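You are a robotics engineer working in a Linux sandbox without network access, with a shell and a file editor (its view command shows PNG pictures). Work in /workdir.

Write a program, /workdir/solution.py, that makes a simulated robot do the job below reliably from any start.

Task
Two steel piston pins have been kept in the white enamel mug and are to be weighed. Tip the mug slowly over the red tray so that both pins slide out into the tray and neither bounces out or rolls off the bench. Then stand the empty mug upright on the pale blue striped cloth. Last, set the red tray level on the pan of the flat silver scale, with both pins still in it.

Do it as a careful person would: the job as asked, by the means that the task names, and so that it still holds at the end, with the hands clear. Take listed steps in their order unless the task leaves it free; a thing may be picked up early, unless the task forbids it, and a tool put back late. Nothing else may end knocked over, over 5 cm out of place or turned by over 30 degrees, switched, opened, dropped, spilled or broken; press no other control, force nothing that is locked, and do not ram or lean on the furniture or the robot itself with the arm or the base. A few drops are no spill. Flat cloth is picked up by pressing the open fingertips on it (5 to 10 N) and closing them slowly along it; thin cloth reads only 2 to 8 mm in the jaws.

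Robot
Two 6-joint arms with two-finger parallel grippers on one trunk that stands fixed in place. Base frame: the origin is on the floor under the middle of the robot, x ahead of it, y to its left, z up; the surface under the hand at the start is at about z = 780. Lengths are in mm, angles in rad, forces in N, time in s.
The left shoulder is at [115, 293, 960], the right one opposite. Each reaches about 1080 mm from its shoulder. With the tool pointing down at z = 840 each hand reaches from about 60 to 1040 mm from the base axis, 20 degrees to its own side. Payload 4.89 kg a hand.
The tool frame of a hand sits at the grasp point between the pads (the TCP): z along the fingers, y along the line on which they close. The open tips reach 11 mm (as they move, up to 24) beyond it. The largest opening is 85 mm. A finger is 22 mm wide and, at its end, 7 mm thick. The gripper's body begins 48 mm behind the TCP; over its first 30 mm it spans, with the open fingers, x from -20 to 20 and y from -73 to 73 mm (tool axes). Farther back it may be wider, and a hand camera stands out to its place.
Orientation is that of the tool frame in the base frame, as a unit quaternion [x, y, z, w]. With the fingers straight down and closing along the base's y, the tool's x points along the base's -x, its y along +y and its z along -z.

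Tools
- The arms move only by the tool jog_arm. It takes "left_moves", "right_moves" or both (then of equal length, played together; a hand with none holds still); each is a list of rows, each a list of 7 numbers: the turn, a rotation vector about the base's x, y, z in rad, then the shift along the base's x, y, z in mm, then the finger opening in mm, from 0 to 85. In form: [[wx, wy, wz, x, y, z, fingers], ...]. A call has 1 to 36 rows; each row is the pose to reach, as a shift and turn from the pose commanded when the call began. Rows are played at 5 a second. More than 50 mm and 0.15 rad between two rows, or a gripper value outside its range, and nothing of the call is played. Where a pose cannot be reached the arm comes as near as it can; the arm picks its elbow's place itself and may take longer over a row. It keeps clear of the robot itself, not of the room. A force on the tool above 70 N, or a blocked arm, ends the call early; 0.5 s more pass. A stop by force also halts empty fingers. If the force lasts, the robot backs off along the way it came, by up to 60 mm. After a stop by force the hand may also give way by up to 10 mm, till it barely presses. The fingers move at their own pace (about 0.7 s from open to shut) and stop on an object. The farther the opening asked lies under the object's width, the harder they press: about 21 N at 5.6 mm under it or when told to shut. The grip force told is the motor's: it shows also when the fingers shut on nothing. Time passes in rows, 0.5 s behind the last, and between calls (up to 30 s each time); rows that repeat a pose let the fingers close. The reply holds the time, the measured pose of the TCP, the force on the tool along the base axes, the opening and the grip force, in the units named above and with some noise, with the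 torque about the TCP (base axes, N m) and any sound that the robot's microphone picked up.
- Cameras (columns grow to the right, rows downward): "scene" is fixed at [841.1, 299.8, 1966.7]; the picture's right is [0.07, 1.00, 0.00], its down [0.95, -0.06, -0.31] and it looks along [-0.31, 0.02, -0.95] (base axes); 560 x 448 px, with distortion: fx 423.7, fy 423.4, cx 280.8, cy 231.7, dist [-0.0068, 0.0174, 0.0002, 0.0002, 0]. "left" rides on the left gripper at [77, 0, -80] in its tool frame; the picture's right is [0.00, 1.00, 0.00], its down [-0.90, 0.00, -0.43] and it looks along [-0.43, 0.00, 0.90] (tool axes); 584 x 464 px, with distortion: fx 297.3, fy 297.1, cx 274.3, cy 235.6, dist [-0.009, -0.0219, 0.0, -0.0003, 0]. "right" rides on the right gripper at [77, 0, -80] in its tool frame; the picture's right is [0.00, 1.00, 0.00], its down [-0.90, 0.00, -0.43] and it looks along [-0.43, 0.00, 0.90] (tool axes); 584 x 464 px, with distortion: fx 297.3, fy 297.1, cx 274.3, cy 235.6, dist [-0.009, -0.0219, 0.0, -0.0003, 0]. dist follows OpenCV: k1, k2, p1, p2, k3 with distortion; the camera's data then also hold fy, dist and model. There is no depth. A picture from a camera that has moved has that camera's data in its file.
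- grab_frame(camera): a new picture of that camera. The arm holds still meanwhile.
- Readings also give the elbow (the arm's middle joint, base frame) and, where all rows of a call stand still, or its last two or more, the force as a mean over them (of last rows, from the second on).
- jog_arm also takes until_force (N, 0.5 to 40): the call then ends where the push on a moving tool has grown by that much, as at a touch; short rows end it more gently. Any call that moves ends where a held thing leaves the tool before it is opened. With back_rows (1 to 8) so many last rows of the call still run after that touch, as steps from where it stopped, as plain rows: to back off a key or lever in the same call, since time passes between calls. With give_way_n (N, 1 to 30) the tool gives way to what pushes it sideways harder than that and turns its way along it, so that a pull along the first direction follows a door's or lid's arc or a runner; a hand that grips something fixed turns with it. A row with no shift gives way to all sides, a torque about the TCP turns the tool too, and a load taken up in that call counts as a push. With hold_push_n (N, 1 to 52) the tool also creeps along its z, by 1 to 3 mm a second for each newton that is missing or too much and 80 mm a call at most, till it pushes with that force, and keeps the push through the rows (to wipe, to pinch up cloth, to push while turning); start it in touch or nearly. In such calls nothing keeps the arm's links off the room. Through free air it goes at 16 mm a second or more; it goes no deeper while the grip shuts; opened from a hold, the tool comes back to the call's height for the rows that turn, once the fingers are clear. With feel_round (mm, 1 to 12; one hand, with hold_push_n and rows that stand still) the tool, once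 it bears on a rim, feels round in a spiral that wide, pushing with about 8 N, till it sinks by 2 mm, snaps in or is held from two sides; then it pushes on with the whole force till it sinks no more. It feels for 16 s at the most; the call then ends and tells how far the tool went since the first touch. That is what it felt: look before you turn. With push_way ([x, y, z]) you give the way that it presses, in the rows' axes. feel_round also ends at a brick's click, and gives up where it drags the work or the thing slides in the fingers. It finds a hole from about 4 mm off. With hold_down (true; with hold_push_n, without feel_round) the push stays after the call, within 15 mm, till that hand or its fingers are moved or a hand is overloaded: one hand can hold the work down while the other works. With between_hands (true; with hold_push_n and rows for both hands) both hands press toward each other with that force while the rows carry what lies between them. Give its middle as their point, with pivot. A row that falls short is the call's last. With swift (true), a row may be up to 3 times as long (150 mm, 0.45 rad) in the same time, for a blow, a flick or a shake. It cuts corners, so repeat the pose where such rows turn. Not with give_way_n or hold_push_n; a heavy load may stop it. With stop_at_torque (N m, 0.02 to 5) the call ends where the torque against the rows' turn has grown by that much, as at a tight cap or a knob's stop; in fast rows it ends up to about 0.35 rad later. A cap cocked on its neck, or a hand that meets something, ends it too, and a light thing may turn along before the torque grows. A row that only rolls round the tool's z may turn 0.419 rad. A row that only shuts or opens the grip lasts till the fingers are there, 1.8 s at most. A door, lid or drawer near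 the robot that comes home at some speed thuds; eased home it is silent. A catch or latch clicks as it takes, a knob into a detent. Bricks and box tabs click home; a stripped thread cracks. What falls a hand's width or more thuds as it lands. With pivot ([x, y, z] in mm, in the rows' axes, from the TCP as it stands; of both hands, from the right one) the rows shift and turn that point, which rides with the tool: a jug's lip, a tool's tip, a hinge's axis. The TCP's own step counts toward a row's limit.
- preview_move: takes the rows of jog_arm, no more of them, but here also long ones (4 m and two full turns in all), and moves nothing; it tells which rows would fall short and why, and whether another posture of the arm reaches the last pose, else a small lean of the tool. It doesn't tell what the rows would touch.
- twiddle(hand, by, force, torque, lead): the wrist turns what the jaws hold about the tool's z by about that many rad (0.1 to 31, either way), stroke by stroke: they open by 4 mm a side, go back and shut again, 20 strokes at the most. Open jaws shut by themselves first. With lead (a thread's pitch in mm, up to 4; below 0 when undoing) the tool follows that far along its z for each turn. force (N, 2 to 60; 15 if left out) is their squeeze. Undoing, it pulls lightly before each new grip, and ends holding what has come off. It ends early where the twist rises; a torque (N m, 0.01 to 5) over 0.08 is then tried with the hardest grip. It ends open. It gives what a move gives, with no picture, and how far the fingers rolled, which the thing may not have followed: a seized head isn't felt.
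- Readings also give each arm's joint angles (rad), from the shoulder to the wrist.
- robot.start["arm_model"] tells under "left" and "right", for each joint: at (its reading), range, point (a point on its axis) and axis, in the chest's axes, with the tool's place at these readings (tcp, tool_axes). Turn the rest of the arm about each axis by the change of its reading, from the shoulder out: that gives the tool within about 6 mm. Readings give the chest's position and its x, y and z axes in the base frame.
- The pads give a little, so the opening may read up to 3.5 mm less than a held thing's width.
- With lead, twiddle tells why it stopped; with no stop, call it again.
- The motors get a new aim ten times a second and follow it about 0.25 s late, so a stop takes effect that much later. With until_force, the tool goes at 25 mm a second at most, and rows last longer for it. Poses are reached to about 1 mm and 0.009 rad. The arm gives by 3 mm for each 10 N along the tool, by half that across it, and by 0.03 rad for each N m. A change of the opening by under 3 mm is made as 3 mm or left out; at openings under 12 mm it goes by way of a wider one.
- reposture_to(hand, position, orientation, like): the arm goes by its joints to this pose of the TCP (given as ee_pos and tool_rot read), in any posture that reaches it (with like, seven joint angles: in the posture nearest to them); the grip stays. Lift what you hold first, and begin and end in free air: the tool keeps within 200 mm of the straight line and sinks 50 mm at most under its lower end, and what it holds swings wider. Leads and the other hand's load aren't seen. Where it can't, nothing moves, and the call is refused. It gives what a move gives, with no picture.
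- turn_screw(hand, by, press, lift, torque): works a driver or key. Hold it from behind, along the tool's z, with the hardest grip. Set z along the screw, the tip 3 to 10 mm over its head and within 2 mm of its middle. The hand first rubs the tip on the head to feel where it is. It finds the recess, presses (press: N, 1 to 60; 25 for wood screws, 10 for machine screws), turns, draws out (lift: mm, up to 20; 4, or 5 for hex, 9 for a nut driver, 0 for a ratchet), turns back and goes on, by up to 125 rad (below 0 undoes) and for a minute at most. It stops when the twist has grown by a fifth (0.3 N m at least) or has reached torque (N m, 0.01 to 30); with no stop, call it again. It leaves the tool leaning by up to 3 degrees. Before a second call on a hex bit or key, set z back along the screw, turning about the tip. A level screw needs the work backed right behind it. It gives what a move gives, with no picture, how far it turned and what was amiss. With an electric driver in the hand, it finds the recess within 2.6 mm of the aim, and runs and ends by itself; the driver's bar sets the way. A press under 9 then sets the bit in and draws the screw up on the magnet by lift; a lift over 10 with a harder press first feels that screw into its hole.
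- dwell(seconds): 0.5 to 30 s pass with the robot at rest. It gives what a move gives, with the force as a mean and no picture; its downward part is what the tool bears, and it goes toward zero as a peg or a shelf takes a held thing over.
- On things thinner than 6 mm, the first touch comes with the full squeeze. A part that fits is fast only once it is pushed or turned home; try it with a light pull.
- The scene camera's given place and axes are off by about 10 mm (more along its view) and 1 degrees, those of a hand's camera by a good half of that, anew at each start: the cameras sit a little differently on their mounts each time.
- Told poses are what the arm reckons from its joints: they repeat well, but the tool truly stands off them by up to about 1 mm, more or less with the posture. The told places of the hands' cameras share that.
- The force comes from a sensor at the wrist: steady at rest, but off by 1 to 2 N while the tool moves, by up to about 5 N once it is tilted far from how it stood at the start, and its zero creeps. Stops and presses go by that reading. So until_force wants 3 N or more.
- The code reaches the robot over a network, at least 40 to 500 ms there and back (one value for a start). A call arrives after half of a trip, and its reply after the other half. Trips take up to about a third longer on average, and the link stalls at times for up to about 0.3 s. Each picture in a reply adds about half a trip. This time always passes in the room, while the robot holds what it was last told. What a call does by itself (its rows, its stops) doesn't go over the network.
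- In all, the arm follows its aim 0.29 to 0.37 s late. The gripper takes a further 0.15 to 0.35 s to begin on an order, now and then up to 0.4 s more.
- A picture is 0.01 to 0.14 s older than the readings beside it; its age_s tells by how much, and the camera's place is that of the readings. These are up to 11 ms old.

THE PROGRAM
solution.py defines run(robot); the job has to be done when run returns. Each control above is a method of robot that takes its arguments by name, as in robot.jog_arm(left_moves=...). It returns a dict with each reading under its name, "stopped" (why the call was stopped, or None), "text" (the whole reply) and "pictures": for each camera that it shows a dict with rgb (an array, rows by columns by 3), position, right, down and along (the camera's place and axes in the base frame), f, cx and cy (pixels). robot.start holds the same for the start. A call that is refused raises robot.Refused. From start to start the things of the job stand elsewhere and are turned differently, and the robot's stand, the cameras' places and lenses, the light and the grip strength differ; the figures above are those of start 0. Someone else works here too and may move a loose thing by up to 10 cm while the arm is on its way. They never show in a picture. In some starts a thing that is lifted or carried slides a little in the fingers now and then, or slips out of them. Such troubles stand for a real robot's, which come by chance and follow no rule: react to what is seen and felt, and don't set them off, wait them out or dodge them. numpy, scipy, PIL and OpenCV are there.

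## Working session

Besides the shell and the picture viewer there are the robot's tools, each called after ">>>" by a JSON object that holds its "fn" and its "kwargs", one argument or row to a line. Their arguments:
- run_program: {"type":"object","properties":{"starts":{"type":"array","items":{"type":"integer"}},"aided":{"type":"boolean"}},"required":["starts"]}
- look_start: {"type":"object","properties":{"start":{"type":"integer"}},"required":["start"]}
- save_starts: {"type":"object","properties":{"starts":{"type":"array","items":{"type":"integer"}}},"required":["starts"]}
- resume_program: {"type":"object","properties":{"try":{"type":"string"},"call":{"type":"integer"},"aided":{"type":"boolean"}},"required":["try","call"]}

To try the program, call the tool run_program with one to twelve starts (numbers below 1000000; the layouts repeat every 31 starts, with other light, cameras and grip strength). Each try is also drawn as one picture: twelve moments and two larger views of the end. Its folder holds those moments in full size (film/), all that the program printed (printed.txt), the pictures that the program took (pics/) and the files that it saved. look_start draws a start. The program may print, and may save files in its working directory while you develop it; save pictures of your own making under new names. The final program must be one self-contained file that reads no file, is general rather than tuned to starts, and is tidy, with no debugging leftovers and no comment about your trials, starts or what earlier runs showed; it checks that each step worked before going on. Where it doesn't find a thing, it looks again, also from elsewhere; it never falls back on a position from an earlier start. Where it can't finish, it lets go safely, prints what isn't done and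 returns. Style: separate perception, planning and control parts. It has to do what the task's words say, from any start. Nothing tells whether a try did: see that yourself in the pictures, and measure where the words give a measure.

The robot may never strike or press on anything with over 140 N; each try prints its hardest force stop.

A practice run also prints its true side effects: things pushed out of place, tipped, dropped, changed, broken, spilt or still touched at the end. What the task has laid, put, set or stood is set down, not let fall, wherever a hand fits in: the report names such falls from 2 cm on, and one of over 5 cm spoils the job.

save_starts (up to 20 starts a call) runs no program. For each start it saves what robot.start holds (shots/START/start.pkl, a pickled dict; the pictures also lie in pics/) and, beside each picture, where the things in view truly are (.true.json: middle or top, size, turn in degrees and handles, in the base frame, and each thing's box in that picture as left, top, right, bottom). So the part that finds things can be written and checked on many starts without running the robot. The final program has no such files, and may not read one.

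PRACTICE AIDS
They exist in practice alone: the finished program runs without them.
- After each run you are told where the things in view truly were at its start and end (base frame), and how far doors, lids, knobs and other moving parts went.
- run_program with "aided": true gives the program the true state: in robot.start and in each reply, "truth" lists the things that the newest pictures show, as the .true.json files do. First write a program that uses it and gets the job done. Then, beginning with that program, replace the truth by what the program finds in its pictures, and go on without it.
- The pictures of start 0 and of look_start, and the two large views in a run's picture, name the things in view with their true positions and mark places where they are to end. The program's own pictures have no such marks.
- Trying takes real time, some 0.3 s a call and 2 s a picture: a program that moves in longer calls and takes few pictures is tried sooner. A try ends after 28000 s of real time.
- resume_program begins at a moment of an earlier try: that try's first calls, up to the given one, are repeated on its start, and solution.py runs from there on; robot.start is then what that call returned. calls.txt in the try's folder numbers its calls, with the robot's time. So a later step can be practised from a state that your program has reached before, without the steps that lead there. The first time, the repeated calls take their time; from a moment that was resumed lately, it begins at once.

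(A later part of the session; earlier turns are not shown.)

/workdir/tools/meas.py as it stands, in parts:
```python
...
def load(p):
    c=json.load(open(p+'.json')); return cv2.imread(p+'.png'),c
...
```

```bash
cd /workdir; d=$(ls -d runs/* | tail -1); cut -c1-200 $d/printed.txt | uniq | head -14
```

```text
    [([432.0, 766.0, 802.0], -3.0, 0, [780.0, 825.0]), ([480.0, 717.0, 797.0], 87.0, 90, [779.0, 815.0]), ([465.0, 750.0, 797.0], -104.0, 90, [779.0, 815.0])]
at 30 [465.9, 824.0, 812.2] [0.1, 0.0, 0.8] [-0.02, 0.01, 0.0] 20.0 0.0
shut [465.9, 824.1, 812.3] [-0.4, 0.0, 2.7] [-0.03, 0.12, 0.08] 4.0 17.6
lift10 [465.9, 825.1, 823.0] [0.2, 0.4, -4.8] [0.34, 0.0, -0.02] 4.0 18.3
    [([431.0, 764.0, 812.0], -3.0, 1, [788.0, 836.0]), ([480.0, 714.0, 805.0], 86.0, 90, [787.0, 824.0]), ([465.0, 750.0, 806.0], -102.0, 90, [787.0, 825.0])]
lift30 [465.8, 824.9, 842.4] [-0.1, 0.5, -5.1] [0.35, -0.07, -0.02] 4.0 17.7
    [([431.0, 763.0, 831.0], -3.0, 1, [807.0, 855.0]), ([479.0, 714.0, 825.0], 86.0, 90, [806.0, 843.0]), ([464.0, 745.0, 826.0], -101.0, 90, [808.0, 843.0])]
moved [465.9, 825.0, 842.1] [-0.8, -0.1, -4.7] [0.44, -0.16, 0.0] 4.0 18.0
    [([431.0, 764.0, 831.0], -3.0, 1, [807.0, 855.0]), ([479.0, 714.0, 824.0], 86.0, 90, [806.0, 843.0]), ([464.0, 745.0, 825.0], -97.0, 90, [809.0, 841.0])]
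STOP stopped in row 9 (left hand): the force on the tool changed by as much as was asked; the commanded pose now lies on the row's line, as far along as the tool got
down [465.9, 824.5, 812.9] [-0.6, 0.1, -3.0] [0.21, 0.04, 0.02] 4.0 18.6
    [([431.0, 763.0, 802.0], -3.0, 0, [780.0, 825.0]), ([479.0, 713.0, 797.0], 86.0, 90, [779.0, 815.0]), ([463.0, 742.0, 797.0], -96.0, 90, [783.0, 812.0])]
at -10 [424.1, 822.8, 811.6] [-0.1, 0.3, 0.8] [-0.09, 0.01, -0.02] 20.0 0.1
shut [424.0, 822.9, 811.6] [-0.4, 0.5, 2.0] [-0.14, 0.21, 0.07] 4.0 17.6
```

```bash
cd /workdir; mkdir -p dev; cat > dev/kin.py <<'E'
import numpy as np
from scipy.spatial.transform import Rotation
def turn(axis, angle):
    x,y,z=axis
    k=np.array([[0,-z,y],[z,0,-x],[-y,x,0.]])
    return np.eye(3)+np.sin(angle)*k+(1-np.cos(angle))*(k@k)
X,Y,Z=np.eye(3)
def tool_axes(h,p,r=0):
    h,p,r=np.radians([h,p,r])
    return turn(Z,h)@turn(Y,-p)@turn(X,r)@np.diag([1.,-1,-1])
class Kin:
    def __init__(s,start,side='left'):
        m=start['arm_model'][side]
        s.used=[i for i,a in enumerate(m['axis']) if np.linalg.norm(a)>.5]
        C=np.array(start['chest axes']).T; o=np.array(start['chest position'])
        s.at=np.array(m['at'])[s.used]; s.range=np.array(m['range'])[s.used]
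        s.pt=np.array(m['point'])[s.used]@C.T+o; s.ax=np.array(m['axis'])[s.used]@C.T
        s.ax/=np.linalg.norm(s.ax,axis=1)[:,None]
        s.tcp=C@m['tcp']+o; s.R=Rotation.from_matrix(C@np.array(m['tool_axes']).T).as_matrix()
    def fk(s,q):
        R=np.eye(3); t=np.zeros(3); P=[];A=[]
        for p,a,d in zip(s.pt,s.ax,q-s.at):
            P.append(R@p+t); A.append(R@a)
            R=R@turn(a,d); t=P[-1]-R@p
        return np.array(P),np.array(A),R@s.tcp+t,R@s.R
    def ik(s,p,R,q):
        for _ in range(12):
            P,A,t,Q=s.fk(q)
            e=np.r_[(p-t)/300,Rotation.from_matrix(R@Q.T).as_rotvec()]
            if np.abs(e).max()<3e-3: return q,P
            J=np.hstack([np.cross(A,t-P)/300,A]).T
            d=np.linalg.solve(J.T@J+1e-4*np.eye(6),J.T@e)
            q=q+d*min(1,.5/np.abs(d).max())
        return None,None
if __name__=='__main__':
    import pickle,time
    np.set_printoptions(precision=2,suppress=True,linewidth=200)
    st=pickle.load(open('shots/0/start.pkl','rb')); k=Kin(st)
    def run(ws,q):
        out=[]
        for a,b in zip(ws,ws[1:]):
            n=int(max(np.linalg.norm(b[:3]-a[:3])/60,np.abs(b[3:]-a[3:]).max()/12))+1
            for i in range(1,n+1):
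                w=a+(b-a)*i/n
                q,P=k.ik(w[:3],tool_axes(*w[3:]),q)
                if q is None: return None
            out.append((q,P))
        return out
    w0=np.array([*st['left_ee_pos'],180,0.])
    t=time.time()
    for tx,ty in [(300,490),(440,560),(310,820),(450,790)]:
        print('tray',tx,ty,'az',np.degrees(np.arctan2(ty-420,tx-60)))
        for h in range(0,440,20):
            r=[]
            for p,z in((65,900),(-58,860)):
                o=run([w0,np.array([tx,ty,1000,180,0.]),np.array([tx,ty,950,h,0.]),np.array([tx,ty,z,h,p])],k.at)
                if o is None: r.append('-'*50); continue
                q,P=o[-1]; r.append('%-40s w1z %4d %s'%(q,P[3,2]-780,'LIM' if ((q<k.range[:,0])|(q>k.range[:,1])).any() else '   '))
            print(h,*r)
    print(time.time()-t)
E
python3 dev/kin.py
```

```text
tray 300 490 az 16.260204708311957
0 -------------------------------------------------- [-0.46  0.28  2.15  1.47  1.96 -3.4 ]    w1z  290 LIM
20 -------------------------------------------------- [-0.61  0.29  2.13  1.43  1.79 -3.28]    w1z  292 LIM
40 -------------------------------------------------- [-0.78  0.28  2.15  1.42  1.64 -3.18]    w1z  292 LIM
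60 [-0.11  1.19  3.    5.1   2.39 -2.62]    w1z  143 LIM [-0.95  0.23  2.22  1.44  1.49 -3.09]    w1z  292 LIM
80 [ 0.06  0.27  2.87  3.38  2.69 -1.84]    w1z  198 LIM [-1.13  0.16  2.32  1.48  1.35 -3.  ]    w1z  292    
100 [ 0.04 -0.    2.63  2.19  2.66 -1.09]    w1z  264     [-1.33  0.05  2.45  1.53  1.22 -2.91]    w1z  290    
120 [-0.04  0.08  2.4   1.7   2.5  -0.68]    w1z  293     [-1.56 -0.1   2.6   1.56  1.12 -2.84]    w1z  289    
140 [-0.16  0.18  2.24  1.47  2.32 -0.45]    w1z  303     [-1.84 -0.37  2.77  1.48  1.07 -2.79]    w1z  287    
160 [-0.29  0.25  2.13  1.34  2.15 -0.31]    w1z  308     [-2.38 -1.09  2.88  0.82  1.22 -2.91]    w1z  290 LIM
180 [-0.44  0.29  2.06  1.26  1.97 -0.2 ]    w1z  311     --------------------------------------------------
200 [-0.6   0.3   2.04  1.22  1.8  -0.11]    w1z  312     --------------------------------------------------
220 [-0.77  0.28  2.07  1.22  1.64 -0.03]    w1z  312     --------------------------------------------------
240 [-0.95  0.23  2.13  1.24  1.48  0.04]    w1z  312     [-0.21  1.42  3.01  5.25  2.25  0.53]    w1z  135 LIM
260 [-1.14  0.16  2.24  1.27  1.34  0.11]    w1z  312     [-0.01  0.44  2.89  3.61  2.56  1.23]    w1z  180 LIM
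280 [-1.35  0.04  2.37  1.31  1.21  0.17]    w1z  311     [-0.01  0.1   2.69  2.53  2.56  1.88]    w1z  234    
300 [-1.59 -0.12  2.53  1.33  1.11  0.23]    w1z  310     [-0.08  0.12  2.49  2.    2.44  2.31]    w1z  265    
320 [-1.89 -0.39  2.7   1.24  1.07  0.26]    w1z  309     [-0.19  0.19  2.33  1.72  2.29  2.57]    w1z  279    
340 [-2.46 -1.01  2.82  0.7   1.27  0.14]    w1z  311     [-0.31  0.25  2.22  1.56  2.12  2.75]    w1z  286    
360 -------------------------------------------------- [-0.46  0.28  2.15  1.47  1.96  2.89]    w1z  290    
380 -------------------------------------------------- [-0.61  0.29  2.13  1.43  1.79  3.  ]    w1z  292    
400 -------------------------------------------------- [-0.78  0.28  2.15  1.42  1.64  3.1 ]    w1z  292 LIM
420 [-0.11  1.19  3.    5.1   2.39  3.66]    w1z  143 LIM [-0.95  0.23  2.22  1.44  1.49  3.19]    w1z  292 LIM
tray 440 560 az 20.224859431168078
0 [-1.4   0.45  2.98  3.79  0.47 -4.32]    w1z  187 LIM [-0.46  0.56  1.7   1.3   1.96 -3.4 ]    w1z  290 LIM
20 [-1.17  1.01  2.96  4.94  0.85 -3.56]    w1z  140 LIM [-0.57  0.58  1.66  1.24  1.76 -3.26]    w1z  292 LIM
40 [-0.68  0.79  2.83  4.75  1.59 -3.13]    w1z  131 LIM [-0.69  0.57  1.68  1.23  1.57 -3.14]    w1z  293 LIM
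60 [-0.33  0.63  2.67  4.32  2.21 -2.79]    w1z  137     [-0.82  0.52  1.76  1.28  1.38 -3.02]    w1z  292    
80 [-0.17  0.5   2.54  3.67  2.59 -2.28]    w1z  163     [-0.94  0.45  1.9   1.38  1.19 -2.89]    w1z  290    
100 [-0.14  0.32  2.37  2.62  2.7  -1.49]    w1z  229     [-1.06  0.35  2.07  1.53  1.01 -2.73]    w1z  286    
120 [-0.17  0.34  2.1   1.81  2.59 -0.86]    w1z  281     [-1.18  0.23  2.28  1.74  0.83 -2.54]    w1z  278    
140 [-0.25  0.44  1.87  1.41  2.39 -0.53]    w1z  300     [-1.28  0.11  2.52  2.06  0.68 -2.25]    w1z  261    
160 [-0.34  0.52  1.71  1.2   2.18 -0.33]    w1z  307     [-1.34  0.09  2.77  2.67  0.57 -1.79]    w1z  226    
180 [-0.45  0.58  1.6   1.09  1.98 -0.2 ]    w1z  311     [-1.32  0.59  2.94  3.92  0.61 -1.12]    w1z  171 LIM
200 [-0.57  0.6   1.56  1.04  1.77 -0.09]    w1z  312     [-1.09  0.98  2.92  4.77  0.96 -0.45]    w1z  132 LIM
220 [-0.69  0.59  1.58  1.03  1.57  0.  ]    w1z  313     [-0.68  0.83  2.81  4.66  1.59  0.01]    w1z  123    
240 [-0.82  0.53  1.67  1.08  1.37  0.1 ]    w1z  312     [-0.36  0.67  2.68  4.24  2.14  0.41]    w1z  129    
260 [-0.95  0.45  1.81  1.17  1.17  0.2 ]    w1z  311     [-0.21  0.53  2.55  3.63  2.47  0.91]    w1z  156    
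280 [-1.08  0.34  2.    1.3   0.98  0.32]    w1z  308     [-0.18  0.38  2.4   2.78  2.58  1.57]    w1z  208    
300 [-1.2   0.2   2.21  1.48  0.79  0.48]    w1z  302     [-0.2   0.37  2.17  2.07  2.51  2.13]    w1z  253    
320 [-1.32  0.04  2.46  1.76  0.61  0.73]    w1z  290     [-0.27  0.44  1.96  1.66  2.34  2.49]    w1z  275    
340 [-1.4  -0.09  2.74  2.29  0.47  1.17]    w1z  257     [-0.36  0.51  1.8   1.43  2.15  2.72]    w1z  285    
360 [-1.4   0.45  2.98  3.79  0.47  1.96]    w1z  187 LIM [-0.46  0.56  1.7   1.3   1.96  2.89]    w1z  290    
380 [-1.17  1.01  2.96  4.94  0.85  2.72]    w1z  140 LIM [-0.57  0.58  1.66  1.24  1.76  3.02]    w1z  292    
400 [-0.68  0.79  2.83  4.75  1.59  3.15]    w1z  131 LIM [-0.69  0.57  1.68  1.23  1.57  3.14]    w1z  293 LIM
420 [-0.33  0.63  2.67  4.32  2.21  3.5 ]    w1z  137 LIM [-0.82  0.52  1.76  1.28  1.38  3.27]    w1z  292 LIM
tray 310 820 az 57.9946167919165
0 [-1.84  0.18  2.38  2.05  0.51 -5.28]    w1z  271 LIM [-0.94  0.56  1.74  1.55  2.33 -3.77]    w1z  276 LIM
20 [-1.86  0.26  2.65  3.04  0.44 -4.57]    w1z  209 LIM [-1.02  0.64  1.57  1.31  2.13 -3.54]    w1z  286 LIM
40 [-1.78  0.57  2.74  4.1   0.64 -3.81]    w1z  150 LIM [-1.12  0.7   1.46  1.18  1.92 -3.37]    w1z  290 LIM
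60 [-1.54  0.67  2.72  4.48  1.13 -3.37]    w1z  133 LIM [-1.22  0.71  1.42  1.13  1.72 -3.24]    w1z  292 LIM
80 [-1.21  0.64  2.63  4.4   1.74 -3.06]    w1z  131 LIM [-1.33  0.69  1.46  1.14  1.52 -3.11]    w1z  293 LIM
100 [-0.97  0.6   2.49  4.09  2.26 -2.75]    w1z  138     [-1.44  0.64  1.56  1.21  1.31 -2.98]    w1z  291    
120 [-0.86  0.54  2.36  3.51  2.6  -2.26]    w1z  164     [-1.55  0.55  1.72  1.33  1.11 -2.83]    w1z  289    
140 [-0.83  0.42  2.19  2.52  2.7  -1.47]    w1z  231     [-1.65  0.44  1.92  1.53  0.92 -2.65]    w1z  282    
160 [-0.86  0.46  1.9   1.71  2.58 -0.84]    w1z  282     [-1.74  0.33  2.16  1.82  0.74 -2.39]    w1z  270    
180 [-0.93  0.57  1.65  1.31  2.38 -0.51]    w1z  301     [-1.8   0.25  2.41  2.32  0.6  -1.99]    w1z  242    
200 [-1.01  0.66  1.47  1.09  2.16 -0.32]    w1z  308     [-1.81  0.36  2.63  3.16  0.57 -1.37]    w1z  190    
220 [-1.11  0.72  1.35  0.97  1.94 -0.18]    w1z  311     [-1.73  0.61  2.72  4.01  0.76 -0.73]    w1z  143    
240 [-1.22  0.74  1.31  0.92  1.73 -0.07]    w1z  312     [-1.51  0.7   2.7   4.36  1.18 -0.26]    w1z  126    
260 [-1.33  0.72  1.35  0.93  1.51  0.03]    w1z  312     [-1.22  0.68  2.62  4.31  1.72  0.09]    w1z  123    
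280 [-1.45  0.66  1.46  1.    1.3   0.13]    w1z  312     [-1.    0.63  2.5   3.99  2.18  0.45]    w1z  131    
300 [-1.56  0.56  1.64  1.12  1.09  0.24]    w1z  310     [-0.89  0.55  2.37  3.45  2.48  0.94]    w1z  158    
320 [-1.67  0.44  1.85  1.3   0.88  0.39]    w1z  306     [-0.86  0.47  2.21  2.65  2.58  1.59]    w1z  210    
340 [-1.76  0.3   2.1   1.56  0.68  0.61]    w1z  296     [-0.89  0.48  1.97  1.96  2.5   2.15]    w1z  255    
360 [-1.84  0.18  2.38  2.05  0.51  1.  ]    w1z  271     [-0.94  0.56  1.74  1.55  2.33  2.51]    w1z  276    
380 [-1.86  0.26  2.65  3.04  0.44  1.72]    w1z  209     [-1.02  0.64  1.57  1.31  2.13  2.74]    w1z  286    
400 [-1.78  0.57  2.74  4.1   0.64  2.47]    w1z  150     [-1.12  0.7   1.46  1.18  1.92  2.91]    w1z  290    
420 [-1.54  0.67  2.72  4.48  1.13  2.92]    w1z  133     [-1.22  0.71  1.42  1.13  1.72  3.05]    w1z  292    
tray 450 790 az 43.49256424122503
0 [-1.47  0.39  2.43  3.02  0.45 -4.49]    w1z  201 LIM [-0.75  0.75  1.38  1.26  2.19 -3.6 ]    w1z  284 LIM
20 [-1.41  0.56  2.52  3.88  0.66 -3.79]    w1z  149 LIM [-0.83  0.82  1.22  1.09  1.98 -3.41]    w1z  290 LIM
40 [-1.24  0.62  2.54  4.23  1.09 -3.39]    w1z  134 LIM [-0.92  0.86  1.15  1.01  1.76 -3.26]    w1z  292 LIM
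60 [-0.99  0.63  2.48  4.25  1.63 -3.12]    w1z  131 LIM [-1.02  0.84  1.17  1.01  1.55 -3.13]    w1z  293 LIM
80 [-0.77  0.63  2.36  4.04  2.13 -2.84]    w1z  135     [-1.12  0.79  1.28  1.07  1.34 -2.99]    w1z  292    
100 [-0.64  0.62  2.22  3.61  2.51 -2.45]    w1z  152     [-1.22  0.7   1.46  1.21  1.13 -2.84]    w1z  289    
120 [-0.6   0.54  2.08  2.78  2.7  -1.75]    w1z  206     [-1.31  0.59  1.68  1.42  0.93 -2.65]    w1z  283    
140 [-0.61  0.54  1.8   1.84  2.64 -1.01]    w1z  270     [-1.38  0.47  1.93  1.74  0.74 -2.38]    w1z  269    
160 [-0.66  0.66  1.5   1.31  2.45 -0.59]    w1z  297     [-1.43  0.39  2.2   2.26  0.59 -1.95]    w1z  239    
180 [-0.74  0.77  1.27  1.03  2.22 -0.36]    w1z  307     [-1.44  0.45  2.41  3.07  0.57 -1.32]    w1z  187    
200 [-0.82  0.86  1.1   0.87  2.   -0.21]    w1z  310     [-1.37  0.58  2.5   3.78  0.76 -0.72]    w1z  143    
220 [-0.92  0.9   1.02  0.79  1.77 -0.09]    w1z  312     [-1.21  0.65  2.52  4.12  1.14 -0.29]    w1z  126    
240 [-1.02  0.88  1.04  0.79  1.55  0.01]    w1z  312     [-0.99  0.66  2.47  4.14  1.62  0.03]    w1z  123    
260 [-1.13  0.82  1.17  0.87  1.33  0.12]    w1z  312     [-0.79  0.65  2.36  3.94  2.07  0.35]    w1z  128    
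280 [-1.23  0.72  1.36  1.    1.11  0.24]    w1z  310     [-0.67  0.63  2.23  3.52  2.41  0.77]    w1z  147    
300 [-1.32  0.59  1.6   1.19  0.89  0.39]    w1z  306     [-0.63  0.57  2.08  2.82  2.57  1.38]    w1z  191    
320 [-1.4   0.45  1.87  1.49  0.67  0.62]    w1z  295     [-0.64  0.57  1.85  2.06  2.54  2.  ]    w1z  243    
340 [-1.46  0.33  2.17  2.03  0.49  1.05]    w1z  267     [-0.68  0.65  1.59  1.56  2.38  2.42]    w1z  271    
360 [-1.47  0.39  2.43  3.02  0.45  1.8 ]    w1z  201     [-0.75  0.75  1.38  1.26  2.19  2.68]    w1z  284    
380 [-1.41  0.56  2.52  3.88  0.66  2.49]    w1z  149     [-0.83  0.82  1.22  1.09  1.98  2.87]    w1z  290    
400 [-1.24  0.62  2.54  4.23  1.09  2.9 ]    w1z  134     [-0.92  0.86  1.15  1.01  1.76  3.02]    w1z  292    
420 [-0.99  0.63  2.48  4.25  1.63  3.17]    w1z  131 LIM [-1.02  0.84  1.17  1.01  1.55  3.16]    w1z  293 LIM
5.3241126537323
```

```bash
cd /workdir; cat > dev/0_head.py <<'E'
"""Tip two piston pins from a mug into a tray, stand the mug on a cloth, set the tray on a scale.

The left hand does the work. Lengths are in mm and angles in degrees unless stated.
A tool pose is [x, y, z, heading, pitch, roll]: heading is the compass direction of the
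camera side of the hand, and a positive pitch points the fingers toward that direction.
"""
from dataclasses import dataclass, field
from itertools import combinations, product

import cv2
import numpy as np
from scipy.optimize import least_squares
from scipy.spatial.transform import Rotation

# ======================================================================================
# The things and their sizes
# ======================================================================================

BENCH = 780.0
CLUTTER_TOP = BENCH + 90.0

MUG_HEIGHT = 80.0
MUG_RADIUS = 40.0
MUG_RIM = 43.0
HANDLE_HALF_WIDTH = 7.0
HANDLE_OUTLINE = np.array([[45, 70], [53, 73], [62, 71], [70, 64], [74, 52], [72, 41],
                           [65, 31], [54, 23], [42, 18]], float)

TRAY_HEIGHT = 45.0
TRAY_FLOOR = 4.0
TRAY_RIM = np.array([110.0, 65.0])
TRAY_FOOT = np.array([103.0, 58.0])
TRAY_INSIDE = np.array([100.0, 55.0])
TRAY_WALL = 57.0

PIN_RADIUS = 13.0
PIN_LENGTH = 66.0
PIN_WEIGHT = 1.7
TRAY_WEIGHT = 1.3

CLOTH_HALF = 100.0
SCALE_HALF = np.array([103.0, 75.0])
SCALE_TOP = BENCH + 18.0
PAN_OFFSET = 18.0

CAMERA_PLACE = np.array([77.0, 0.0, -80.0])
CAMERA_LEAN = 25.5

X, Y, Z = np.eye(3)


@dataclass
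class Thing:
    """Where a thing stands: its middle on the bench and the direction of its own x axis."""
    xy: np.ndarray
    yaw: float = 0.0

    def to_base(self, local):
        return np.asarray(local, float) @ turn(Z, self.yaw)[:2, :2].T + self.xy

    def to_local(self, points):
        return (np.asarray(points, float)[..., :2] - self.xy) @ turn(Z, self.yaw)[:2, :2]

    def distance(self, other):
        return float(np.linalg.norm(self.xy - other.xy))


@dataclass
class MugGrip:
    """The mug in the fingers. In the mug's frame z is its axis and x the hand's heading."""
    tcp: np.ndarray
    pitch: float
    handle: float


def turn(axis, degrees):
    x, y, z = axis
    cross = np.array([[0.0, -z, y], [z, 0.0, -x], [-y, x, 0.0]])
    angle = np.radians(degrees)
    return np.eye(3) + np.sin(angle) * cross + (1 - np.cos(angle)) * cross @ cross


def wrap(degrees, period=360.0):
    return (degrees + period / 2) % period - period / 2


def direction(degrees):
    angle = np.radians(degrees)
    return np.stack([np.cos(angle), np.sin(angle)], -1)


def bearing(vector):
    return float(np.degrees(np.arctan2(vector[1], vector[0])))


def tool_axes(pose):
    return turn(Z, pose[3]) @ turn(Y, -pose[4]) @ turn(X, pose[5]) @ np.diag([1.0, -1.0, -1.0])


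def shifted(pose, shift):
    return pose + np.r_[shift, 0, 0, 0]


def box_corners(xs, ys, zs):
    return np.array(list(product(xs, ys, zs)), float)


def circle(radius, z, count=24):
    return np.c_[radius * direction(np.arange(count) * 360.0 / count), np.full(count, z)]


def box_distance(points, half, corner=0.0):
    """Signed distance of plane points from a rectangle with rounded corners."""
    out = np.abs(points) - (half - corner)
    return np.linalg.norm(np.maximum(out, 0), axis=-1) + np.minimum(out.max(-1), 0) - corner


def gripper_parts(opening):
    """Convex parts of the gripper, as corner points in the tool frame."""
    gap = opening / 2
    tip = 11 + 13 * np.sqrt(max(1 - opening / 85, 0))
    parts = [box_corners((-20, 20), (-42, 42), (-78, -48))]
    for side in (-1, 1):
        parts.append(box_corners((-12, 12), (side * gap, side * (gap + 8)), (tip - 38, tip)))
        parts.append(np.vstack([
            box_corners((-20, 20), (side * gap, side * (gap + 24)), (tip - 34,)),
            box_corners((-20, 20), (side * 10, side * max(gap + 31, 62)), (-78, -48))]))
    return parts


def mug_parts(handle):
    """Body and handle of the mug, as points in the mug's frame."""
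    body = [circle(MUG_RADIUS, z) for z in (0, 19, 38, 57)] + [circle(MUG_RIM, z) for z in (76, 80)]
    strap = [[r, side * HANDLE_HALF_WIDTH, z] for r, z in HANDLE_OUTLINE for side in (-1, 1)]
    return [np.vstack(body), np.array(strap) @ turn(Z, handle).T]


def mug_in_tool(points, grip):
    return (points - grip.tcp) @ tool_axes([0, 0, 0, 0, grip.pitch, 0])

E
cat > dev/2_plan.py <<'E'

# ======================================================================================
# Planning
# ======================================================================================

TRAVEL_Z = BENCH + 220.0
MUG_CARRY = TRAY_HEIGHT + 20.0
POUR_BEGINS = 90.0
POUR_ENDS = 122.0
POUR_UTMOST = 138.0
LIP_LOWEST = 29.0
TRAY_GRIP_DEEP = 32.0
TRAY_GRIP_SHALLOW = 57.0
TRAY_OPENING = 17.0


def between(poses, step, turn_step):
    """Poses along the straight legs through the given ones, without the first."""
    out = []
    for a, b in zip(poses, poses[1:]):
        count = int(np.ceil(max(np.linalg.norm(b[:3] - a[:3]) / step,
                                np.linalg.norm(b[3:] - a[3:]) / turn_step, 1e-6)))
        out += [a + (b - a) * k / count for k in range(1, count + 1)]
    return out


class ArmModel:
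    """Kinematics of one arm, to tell beforehand whether a path can be followed."""

    def __init__(self, start, side):
        model = start["arm_model"][side]
        chest, origin = np.array(start["chest axes"]).T, np.array(start["chest position"])
        self.used = [i for i, axis in enumerate(model["axis"]) if np.linalg.norm(axis) > 0.5]
        self.home = np.array(model["at"])[self.used]
        self.limits = np.array(model["range"])[self.used]
        self.points = np.array(model["point"])[self.used] @ chest.T + origin
        axes = np.array(model["axis"])[self.used] @ chest.T
        self.axes = axes / np.linalg.norm(axes, axis=1)[:, None]
        self.tcp = chest @ model["tcp"] + origin
        self.tool = Rotation.from_matrix(chest @ np.array(model["tool_axes"]).T).as_matrix()

    def forward(self, joints):
        rotation, shift, points, axes = np.eye(3), np.zeros(3), [], []
        for point, axis, angle in zip(self.points, self.axes, np.degrees(joints - self.home)):
            points.append(rotation @ point + shift)
            axes.append(rotation @ axis)
            rotation = rotation @ turn(axis, angle)
            shift = points[-1] - rotation @ point
        return np.array(points), np.array(axes), rotation @ self.tcp + shift, rotation @ self.tool

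    def solve(self, pose, joints):
        """Joint angles near the given ones for the pose; None if cramped or out of reach."""
        wanted = tool_axes(pose)
        for _ in range(12):
            points, axes, tcp, tool = self.forward(joints)
            error = np.r_[(pose[:3] - tcp) / 300, Rotation.from_matrix(wanted @ tool.T).as_rotvec()]
            if np.abs(error).max() < 4e-3:
                return joints if self.at_ease(joints, points) else None
            jacobian = np.hstack([np.cross(axes, tcp - points) / 300, axes]).T
            step = np.linalg.solve(jacobian.T @ jacobian + 1e-4 * np.eye(6), jacobian.T @ error)
            joints = joints + step * min(1.0, 0.5 / np.abs(step).max())
        return None

    def at_ease(self, joints, points):
        in_range = np.all((joints > self.limits[:, 0] + 0.08) & (joints < self.limits[:, 1] - 0.08))
        wrist_bent = abs(np.sin(joints[4])) > 0.3
        wrist_high = points[3:5, 2].min() > CLUTTER_TOP + 50
        off_the_base = np.linalg.norm(points[4, :2] - points[0, :2]) > 190
        return bool(in_range and wrist_bent and wrist_high and off_the_base)

    def follow(self, poses, joints):
        """Joint angles at the end of the path, or None if it cannot be followed."""
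        for pose in between(poses, 80.0, 15.0):
            joints = self.solve(pose, joints)
            if joints is None:
                return None
        return joints

    def headings(self, heading, xy):
        """The heading, give or take a full turn, as the wrist can take it over this place."""
        middle = bearing(xy[:2] - self.points[0, :2]) + 195.0
        nearest = middle + wrap(heading - middle)
        return [h for h in (nearest, nearest - 360, nearest + 360) if abs(h - middle) < 215]


def plan_route(arm, here, joints, goal, then=(), height=TRAVEL_Z):
    """Waypoints over the clutter to the goal such that the poses after it can be followed too."""
    up, over = here.copy(), goal.copy()
    up[2], over[2] = max(here[2], height), max(goal[2], height)
    upright = np.array([1, 1, 1, 1, 0, 0])
    for route in ([up, over, goal], [up, up * upright, over * upright, over, goal]):
        if arm.follow([here, *route, *then], joints) is not None:
            return route
    return None


def viewpoint(target, heading, distance, slant=0.0):
    """Pose from which the hand camera sees the target above the fingers, slant off plumb."""
    pose = np.array([0, 0, 0, heading, slant + CAMERA_LEAN - 14.0, 0], float)
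    sight = np.r_[np.sin(np.radians(slant)) * direction(heading), -np.cos(np.radians(slant))]
    pose[:3] = target - distance * sight - tool_axes(pose) @ CAMERA_PLACE
    return pose


def nominal_grip(pitch, handle):
    """Round the body, low enough to pass under the rim and short enough to spare the palm."""
    fingers = tool_axes([0, 0, 0, 0, pitch, 0])[:, 2]
    return MugGrip(np.array([0.0, 0.0, 49.0]) - 5.0 * fingers, pitch, handle)


def mug_pose(grip, point, place, heading, tilt=0.0):
    """Tool pose that brings a point of the held mug to a place, the mug tipped forward by tilt."""
    tcp = place + turn(Z, heading) @ turn(Y, tilt) @ (grip.tcp - point)
    return np.r_[tcp, heading, grip.pitch - tilt, 0.0]


def standing_pose(grip, xy, heading, lift=0.0):
    return mug_pose(grip, np.zeros(3), np.r_[xy, BENCH + lift], heading)


def backed_off(pose, distance):
    return shifted(pose, -distance * tool_axes(pose)[:, 2])


def hand_points(opening):
    """Points on the outside of the gripper, its camera and its mount, in the tool frame."""
    camera = CAMERA_PLACE + box_corners((-14, 14), (-22, 0, 22), (-25, 8))
    mount = [circle(radius, z, 12) for radius, z in ((36, -85), (39, -110), (42, -140), (45, -190))]
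    return np.vstack(gripper_parts(opening) + mount + [camera])


def mug_grasps(arm, mug, tray):
    """Grips and their poses, best first. The handle has to point away from the palm."""
    for handle, pitch in product((0, 18, -18, 36, -36, 52, -52), (68, 62, 56)):
        grip = nominal_grip(pitch, handle)
        for heading in arm.headings(mug.yaw - handle, mug.xy):
            pose = standing_pose(grip, mug.xy, heading)
            points = hand_points(85) @ tool_axes(pose).T + pose[:3]
            swept = np.vstack([points - k * tool_axes(pose)[:, 2] for k in (0, 15, 30, 45)])
            near_tray = box_distance(tray.to_local(swept), TRAY_RIM) < 12
            if not np.any(near_tray & (swept[:, 2] < BENCH + TRAY_HEIGHT + 5)):
                yield grip, pose


def pour_pose(grip, tray, lip_xy, heading, tilt, least=LIP_LOWEST):
    """The lowest pose, with the lip over its place, at which mug and hand clear the tray."""
    lip = np.array([MUG_RIM, 0.0, MUG_HEIGHT])
    pose = mug_pose(grip, lip, np.r_[lip_xy, BENCH], heading, tilt)
    mug = mug_in_tool(np.vstack(mug_parts(grip.handle)), grip) @ tool_axes(pose).T + pose[:3]
    inside = box_distance(tray.to_local(mug), TRAY_INSIDE) < -6
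    mug_needs = BENCH + np.where(inside, TRAY_FLOOR, TRAY_HEIGHT) + 5 - mug[:, 2]
    hand = hand_points(2 * MUG_RADIUS) @ tool_axes(pose).T + pose[:3]
    hand_needs = BENCH + TRAY_HEIGHT + 5 - hand[:, 2]
    return shifted(pose, Z * max(mug_needs.max(), hand_needs.max(), least))


@dataclass
class Pour:
    """A way of pouring: the heading on arrival, and the heading and lip place while tipping."""
    arrival: float
    heading: float
    lip_local: np.ndarray

    def pose(self, grip, tray, tilt, least=LIP_LOWEST):
        return pour_pose(grip, tray, tray.to_base(self.lip_local), self.heading, tilt, least)

    def approach(self, grip, tray):
        """Upright over the tray, tipped until the hand hangs plumb, turned along the tray."""
        upright = standing_pose(grip, tray.xy, self.arrival, MUG_CARRY)
        turned = self.pose(grip, tray, grip.pitch, least=135.0)
        plumb = turned.copy()
        plumb[3] = self.arrival
        return [upright, plumb, turned]


def plan_pour(arm, grip, tray, here, joints):
    """Pour along the tray as nearly as the wrist allows, so that the pins land at its middle."""
    for skew, end in product((0, 8, -8, 16, -16, 24, -24, 32, -32), (0, 180)):
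        lip_local = -30.0 * direction(end + skew)
        for heading in arm.headings(tray.yaw + end + skew, tray.xy):
            for arrival in (here[3], 270.0, 240.0, 180.0):
                pour = Pour(arrival, heading, lip_local)
                approach = pour.approach(grip, tray)
                plumb_joints = arm.follow([here, *approach[:2]], joints)
                if plumb_joints is None:
                    continue
                tipping = [pour.pose(grip, tray, tilt) for tilt in (POUR_BEGINS, 110, POUR_ENDS + 4)]
                if arm.follow([*approach[1:], *tipping], plumb_joints) is not None:
                    return pour
                break
    return None


@dataclass
class TrayGrip:
    """The hand on a long wall of the tray: the place along it, which wall, and how deep."""
    along: float
    side: int
    height: float
    flip: float = 0.0

    def pose(self, tray, surface, tilt=0.0):
        """Tool pose for the tray on a surface, the held wall raised by tilting about the far edge."""
        hinge = np.array([self.along, -self.side * TRAY_FOOT[1], 0.0])
        held = np.array([self.along, self.side * TRAY_WALL, self.height])
        local = hinge + turn(X, self.side * tilt) @ (held - hinge)
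        roll = self.side * tilt * np.cos(np.radians(self.flip))
        return np.r_[tray.to_base(local[:2]), surface + local[2], tray.yaw + self.flip, 0.0, roll]

E
cat > dev/collect.py <<'E'

import pickle
class Hand:
    def __init__(s,robot,side):
        s.robot=robot; s.side=side; s.reply=robot.start; s.opening=85.; s.pose=np.array([0,0,0,180.,0,0]); s.take(robot.start)
    def take(s,reply,expected=None):
        s.reply=reply
        s.axes=Rotation.from_quat(reply[s.side+'_tool_rot']).as_matrix()
        h,p,r=Rotation.from_matrix(s.axes@np.diag([1.,-1,-1])).as_euler('ZYX',degrees=True)
        ref=s.pose[3] if expected is None else expected
        s.pose=np.r_[reply[s.side+'_ee_pos'],ref+wrap(h-ref),-p,r]
    def move(s,way,step=40,ts=7,**kw):
        rows=between([s.pose,*way],step,ts)
        while rows:
            n=min(len(rows),24); ch,rows=rows[:n],rows[n:]
            rr=[[*Rotation.from_matrix(tool_axes(p)@s.axes.T).as_rotvec().tolist(),*(p[:3]-s.pose[:3]).tolist(),s.opening] for p in ch]
            rep=s.robot.jog_arm(**{s.side+'_moves':rr},**kw)
            s.take(rep,ch[-1][3])
            if rep['stopped']: print('STOP',rep['time_s'],rep['stopped'],'w',rep[s.side+'_grip_width']); return False
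            if np.abs(s.pose-ch[-1]).max()>3: print('OFF',s.pose,ch[-1],rep['text'])
            if 'sound' in rep['text'] or 'heard' in rep['text']: print([l for l in rep['text'].split('\n') if 'sound' in l or 'heard' in l])
        return True
    def grip(s,w):
        s.opening=float(w); s.take(s.robot.jog_arm(**{s.side+'_moves':[[0,0,0,0,0,0,s.opening]]}))
def run(robot):
    np.set_printoptions(precision=1,suppress=True)
    log=[]
    try: job(robot,log)
    finally: pickle.dump(log,open('log.pkl','wb'))
def job(robot,log):
    L=Hand(robot,'left'); R=Hand(robot,'right'); arm=ArmModel(robot.start,'left'); known={}; shown={}
    def note(tag,cam,rep):
        pins=[t for t in rep['truth'] if 'piston pin' in t['name']]
        for t in rep['truth']: known[t['name']]=t
        if pins: known['pins']=pins
        log.append(dict(tag=tag,cam=cam,pic=rep['pictures'][cam],truth=rep['truth'],known=dict(known),pose=L.pose.copy(),opening=L.reply['left_grip_width']))
        s=''
        for t in rep['truth']:
            if any(k in t['name'] for k in ('mug','red reject','piston pin','rag','scale pan')):
                s+=' | %s %s y%s t%s'%(t['name'].split()[-1],[int(v) for v in t.get('centre',t.get('top'))],t.get('yaw',''),t.get('tilt',''))
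        print(tag,L.reply['time_s'],'w',L.reply['left_grip_width'],'F',L.reply['left_contact_force'][2],s)
    def look(tag,cam='left'): note(tag,cam,robot.grab_frame(camera=cam))
    def q(): return np.array(L.reply['left_joint angles'])[arm.used]
    def travel(goal,**kw):
        r=plan_route(arm,L.pose,q(),goal,**kw)
        if r is None: print('NO ROUTE',goal); return False
        return L.move(r)
    def mug():
        t=known['enamel mug']; return Thing(np.array(t['centre'][:2])-15.5*direction(t['yaw']),t['yaw'])
    def tray():
        t=known['red reject tray']; return Thing(np.array(t['centre'][:2]),t['yaw'])
    def cloth(): return Thing(np.array(known['cotton rag']['centre'][:2]))
    def pan(): return Thing(np.array(known['bench scale pan']['top'][:2]))
    note('start','left',robot.start)
    R.move([np.array([420,-420,1180,180,0,0.])])
    travel(np.array([430,450,1200,180,0,0.])); look('over'); look('scene','scene')
    m=np.r_[mug().xy,830]
    travel(viewpoint(np.r_[pan().xy-[18,0],798],180,330)); look('scale')
    travel(viewpoint(np.r_[tray().xy,810],180,330)); look('tray')
    travel(viewpoint(m,140,300,0)); look('cal1')
    travel(viewpoint(m,230,300,-15)); look('cal2')
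    travel(viewpoint(m,320,300,0)); look('cal3')
    travel(viewpoint(m,270,300,25)); look('cal4')
    travel(viewpoint(np.r_[mug().xy,860],270,200,0)); look('mugtop')
    for grip,pose in mug_grasps(arm,mug(),tray()):
        r=plan_route(arm,L.pose,q(),backed_off(pose,80),then=[pose],height=BENCH+170)
        if r: break
    print('grasp',grip,pose)
    L.move(r); look('pregrasp')
    pose=standing_pose(grip,mug().xy,pose[3])
    L.move([backed_off(pose,30)],20); L.move([pose],5,until_force=8); look('ingrasp'); L.grip(0); look('gripped')
    L.move([shifted(pose,Z*20)],5); look('lifted')
    L.move([shifted(pose,Z*MUG_CARRY)],12); look('lifted2')
    if L.reply['left_grip_width']<70: return
    pour=plan_pour(arm,grip,tray(),L.pose,q()); print(pour,tray())
    a=pour.approach(grip,tray())
    L.move(a[:1],25); look('arrive'); L.move(a[1:],20,5); look('turned')
    if L.reply['left_grip_width']<70: return
    L.move([pour.pose(grip,tray(),POUR_BEGINS,70),pour.pose(grip,tray(),98)],10,3); look('t98')
    L.move([pour.pose(grip,tray(),t) for t in np.arange(100,POUR_ENDS+1,2)],5,0.7); look('tend')
    L.move([shifted(L.pose,Z*60)],8); look('tup')
    L.move([a[2]],20,6); look('back'); L.move(a[1::-1],30,7); look('upright')
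    p=standing_pose(grip,cloth().xy,pour.arrival,MUG_CARRY)
    print('cloth reach',arm.follow([L.pose,p,shifted(p,-Z*MUG_CARRY)],q()))
    L.move([backed_off(p,120)*[1,1,0,1,1,1]+[0,0,p[2]+40,0,0,0]],30); look('cloth')
    p=standing_pose(grip,cloth().xy,pour.arrival,0)
    L.move([shifted(p,Z*MUG_CARRY),shifted(p,Z*12)],20); L.move([shifted(p,-Z*6)],2.5,until_force=4); look('set')
    L.grip(85); L.move([backed_off(L.pose,90)],15); look('released')
    travel(viewpoint(np.r_[pan().xy-[18,0],798],180,300)); look('scale2')
    t=tray(); t.yaw=arm.headings(t.yaw,t.xy)[0]; 
    if abs(t.yaw-225)>90: t.yaw-=180*np.sign(t.yaw-225)
    travel(viewpoint(np.r_[t.xy,800],t.yaw,270)); look('pins')
    t.xy=tray().xy
    P=t.to_local(np.array([p['centre'] for p in known['pins']])); print('pins',P,[wrap(p['yaw']+90-t.yaw,180) for p in known['pins']])
    side=-1 if P[:,1].max()>-P[:,1].min() else 1
    g=TrayGrip(P[:,0].sum()*1.7/4.7,side,TRAY_GRIP_SHALLOW); L.opening=TRAY_OPENING
    travel(shifted(g.pose(t,BENCH),Z*40),height=BENCH+130); look('pretray')
    L.move([g.pose(t,BENCH)],8,until_force=6); L.grip(0)
    L.move([g.pose(t,BENCH,6)],2,1); L.take(robot.dwell(seconds=1)); look('tilt1'); L.move([g.pose(t,BENCH)],2,1); L.grip(TRAY_OPENING); look('flat')
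    P=t.to_local(np.array([p['centre'] for p in known['pins']])); print('pins',P,[wrap(p['yaw']+90-t.yaw,180) for p in known['pins']])
    g=TrayGrip(P[:,0].sum()*1.7/4.7,side,TRAY_GRIP_DEEP)
    L.move([g.pose(t,BENCH+25)],8);L.move([g.pose(t,BENCH)],5,until_force=6); L.grip(0)
    L.move([g.pose(t,BENCH,3),g.pose(t,BENCH+15,3)],3,1); look('traylift')
    L.move([g.pose(t,BENCH+110,3)],12); look('traylift2')
    if L.reply['left_grip_width']<2: return
    s=Thing(pan().xy,90+180*np.round((t.yaw-90)/180)); s.yaw=min(max(s.yaw,90),270)
    print('place',t.yaw,s.yaw,arm.follow([L.pose,g.pose(s,BENCH+110,3),g.pose(s,SCALE_TOP)],q()))
    L.move([g.pose(s,BENCH+110,3)],20,3); look('overscale')
    L.move([g.pose(s,SCALE_TOP+10)],10,1); L.move([g.pose(s,SCALE_TOP-8)],2.5,until_force=6); look('onscale')
    L.grip(TRAY_OPENING); L.move([shifted(L.pose,Z*60)],10); L.opening=85
    travel(viewpoint(np.r_[s.xy,820],s.yaw,300)); look('final'); look('finalscene','scene')
E
cat dev/0_head.py dev/2_plan.py dev/collect.py > solution.py; python3 -c "import solution"
```

```text
(no output)
```

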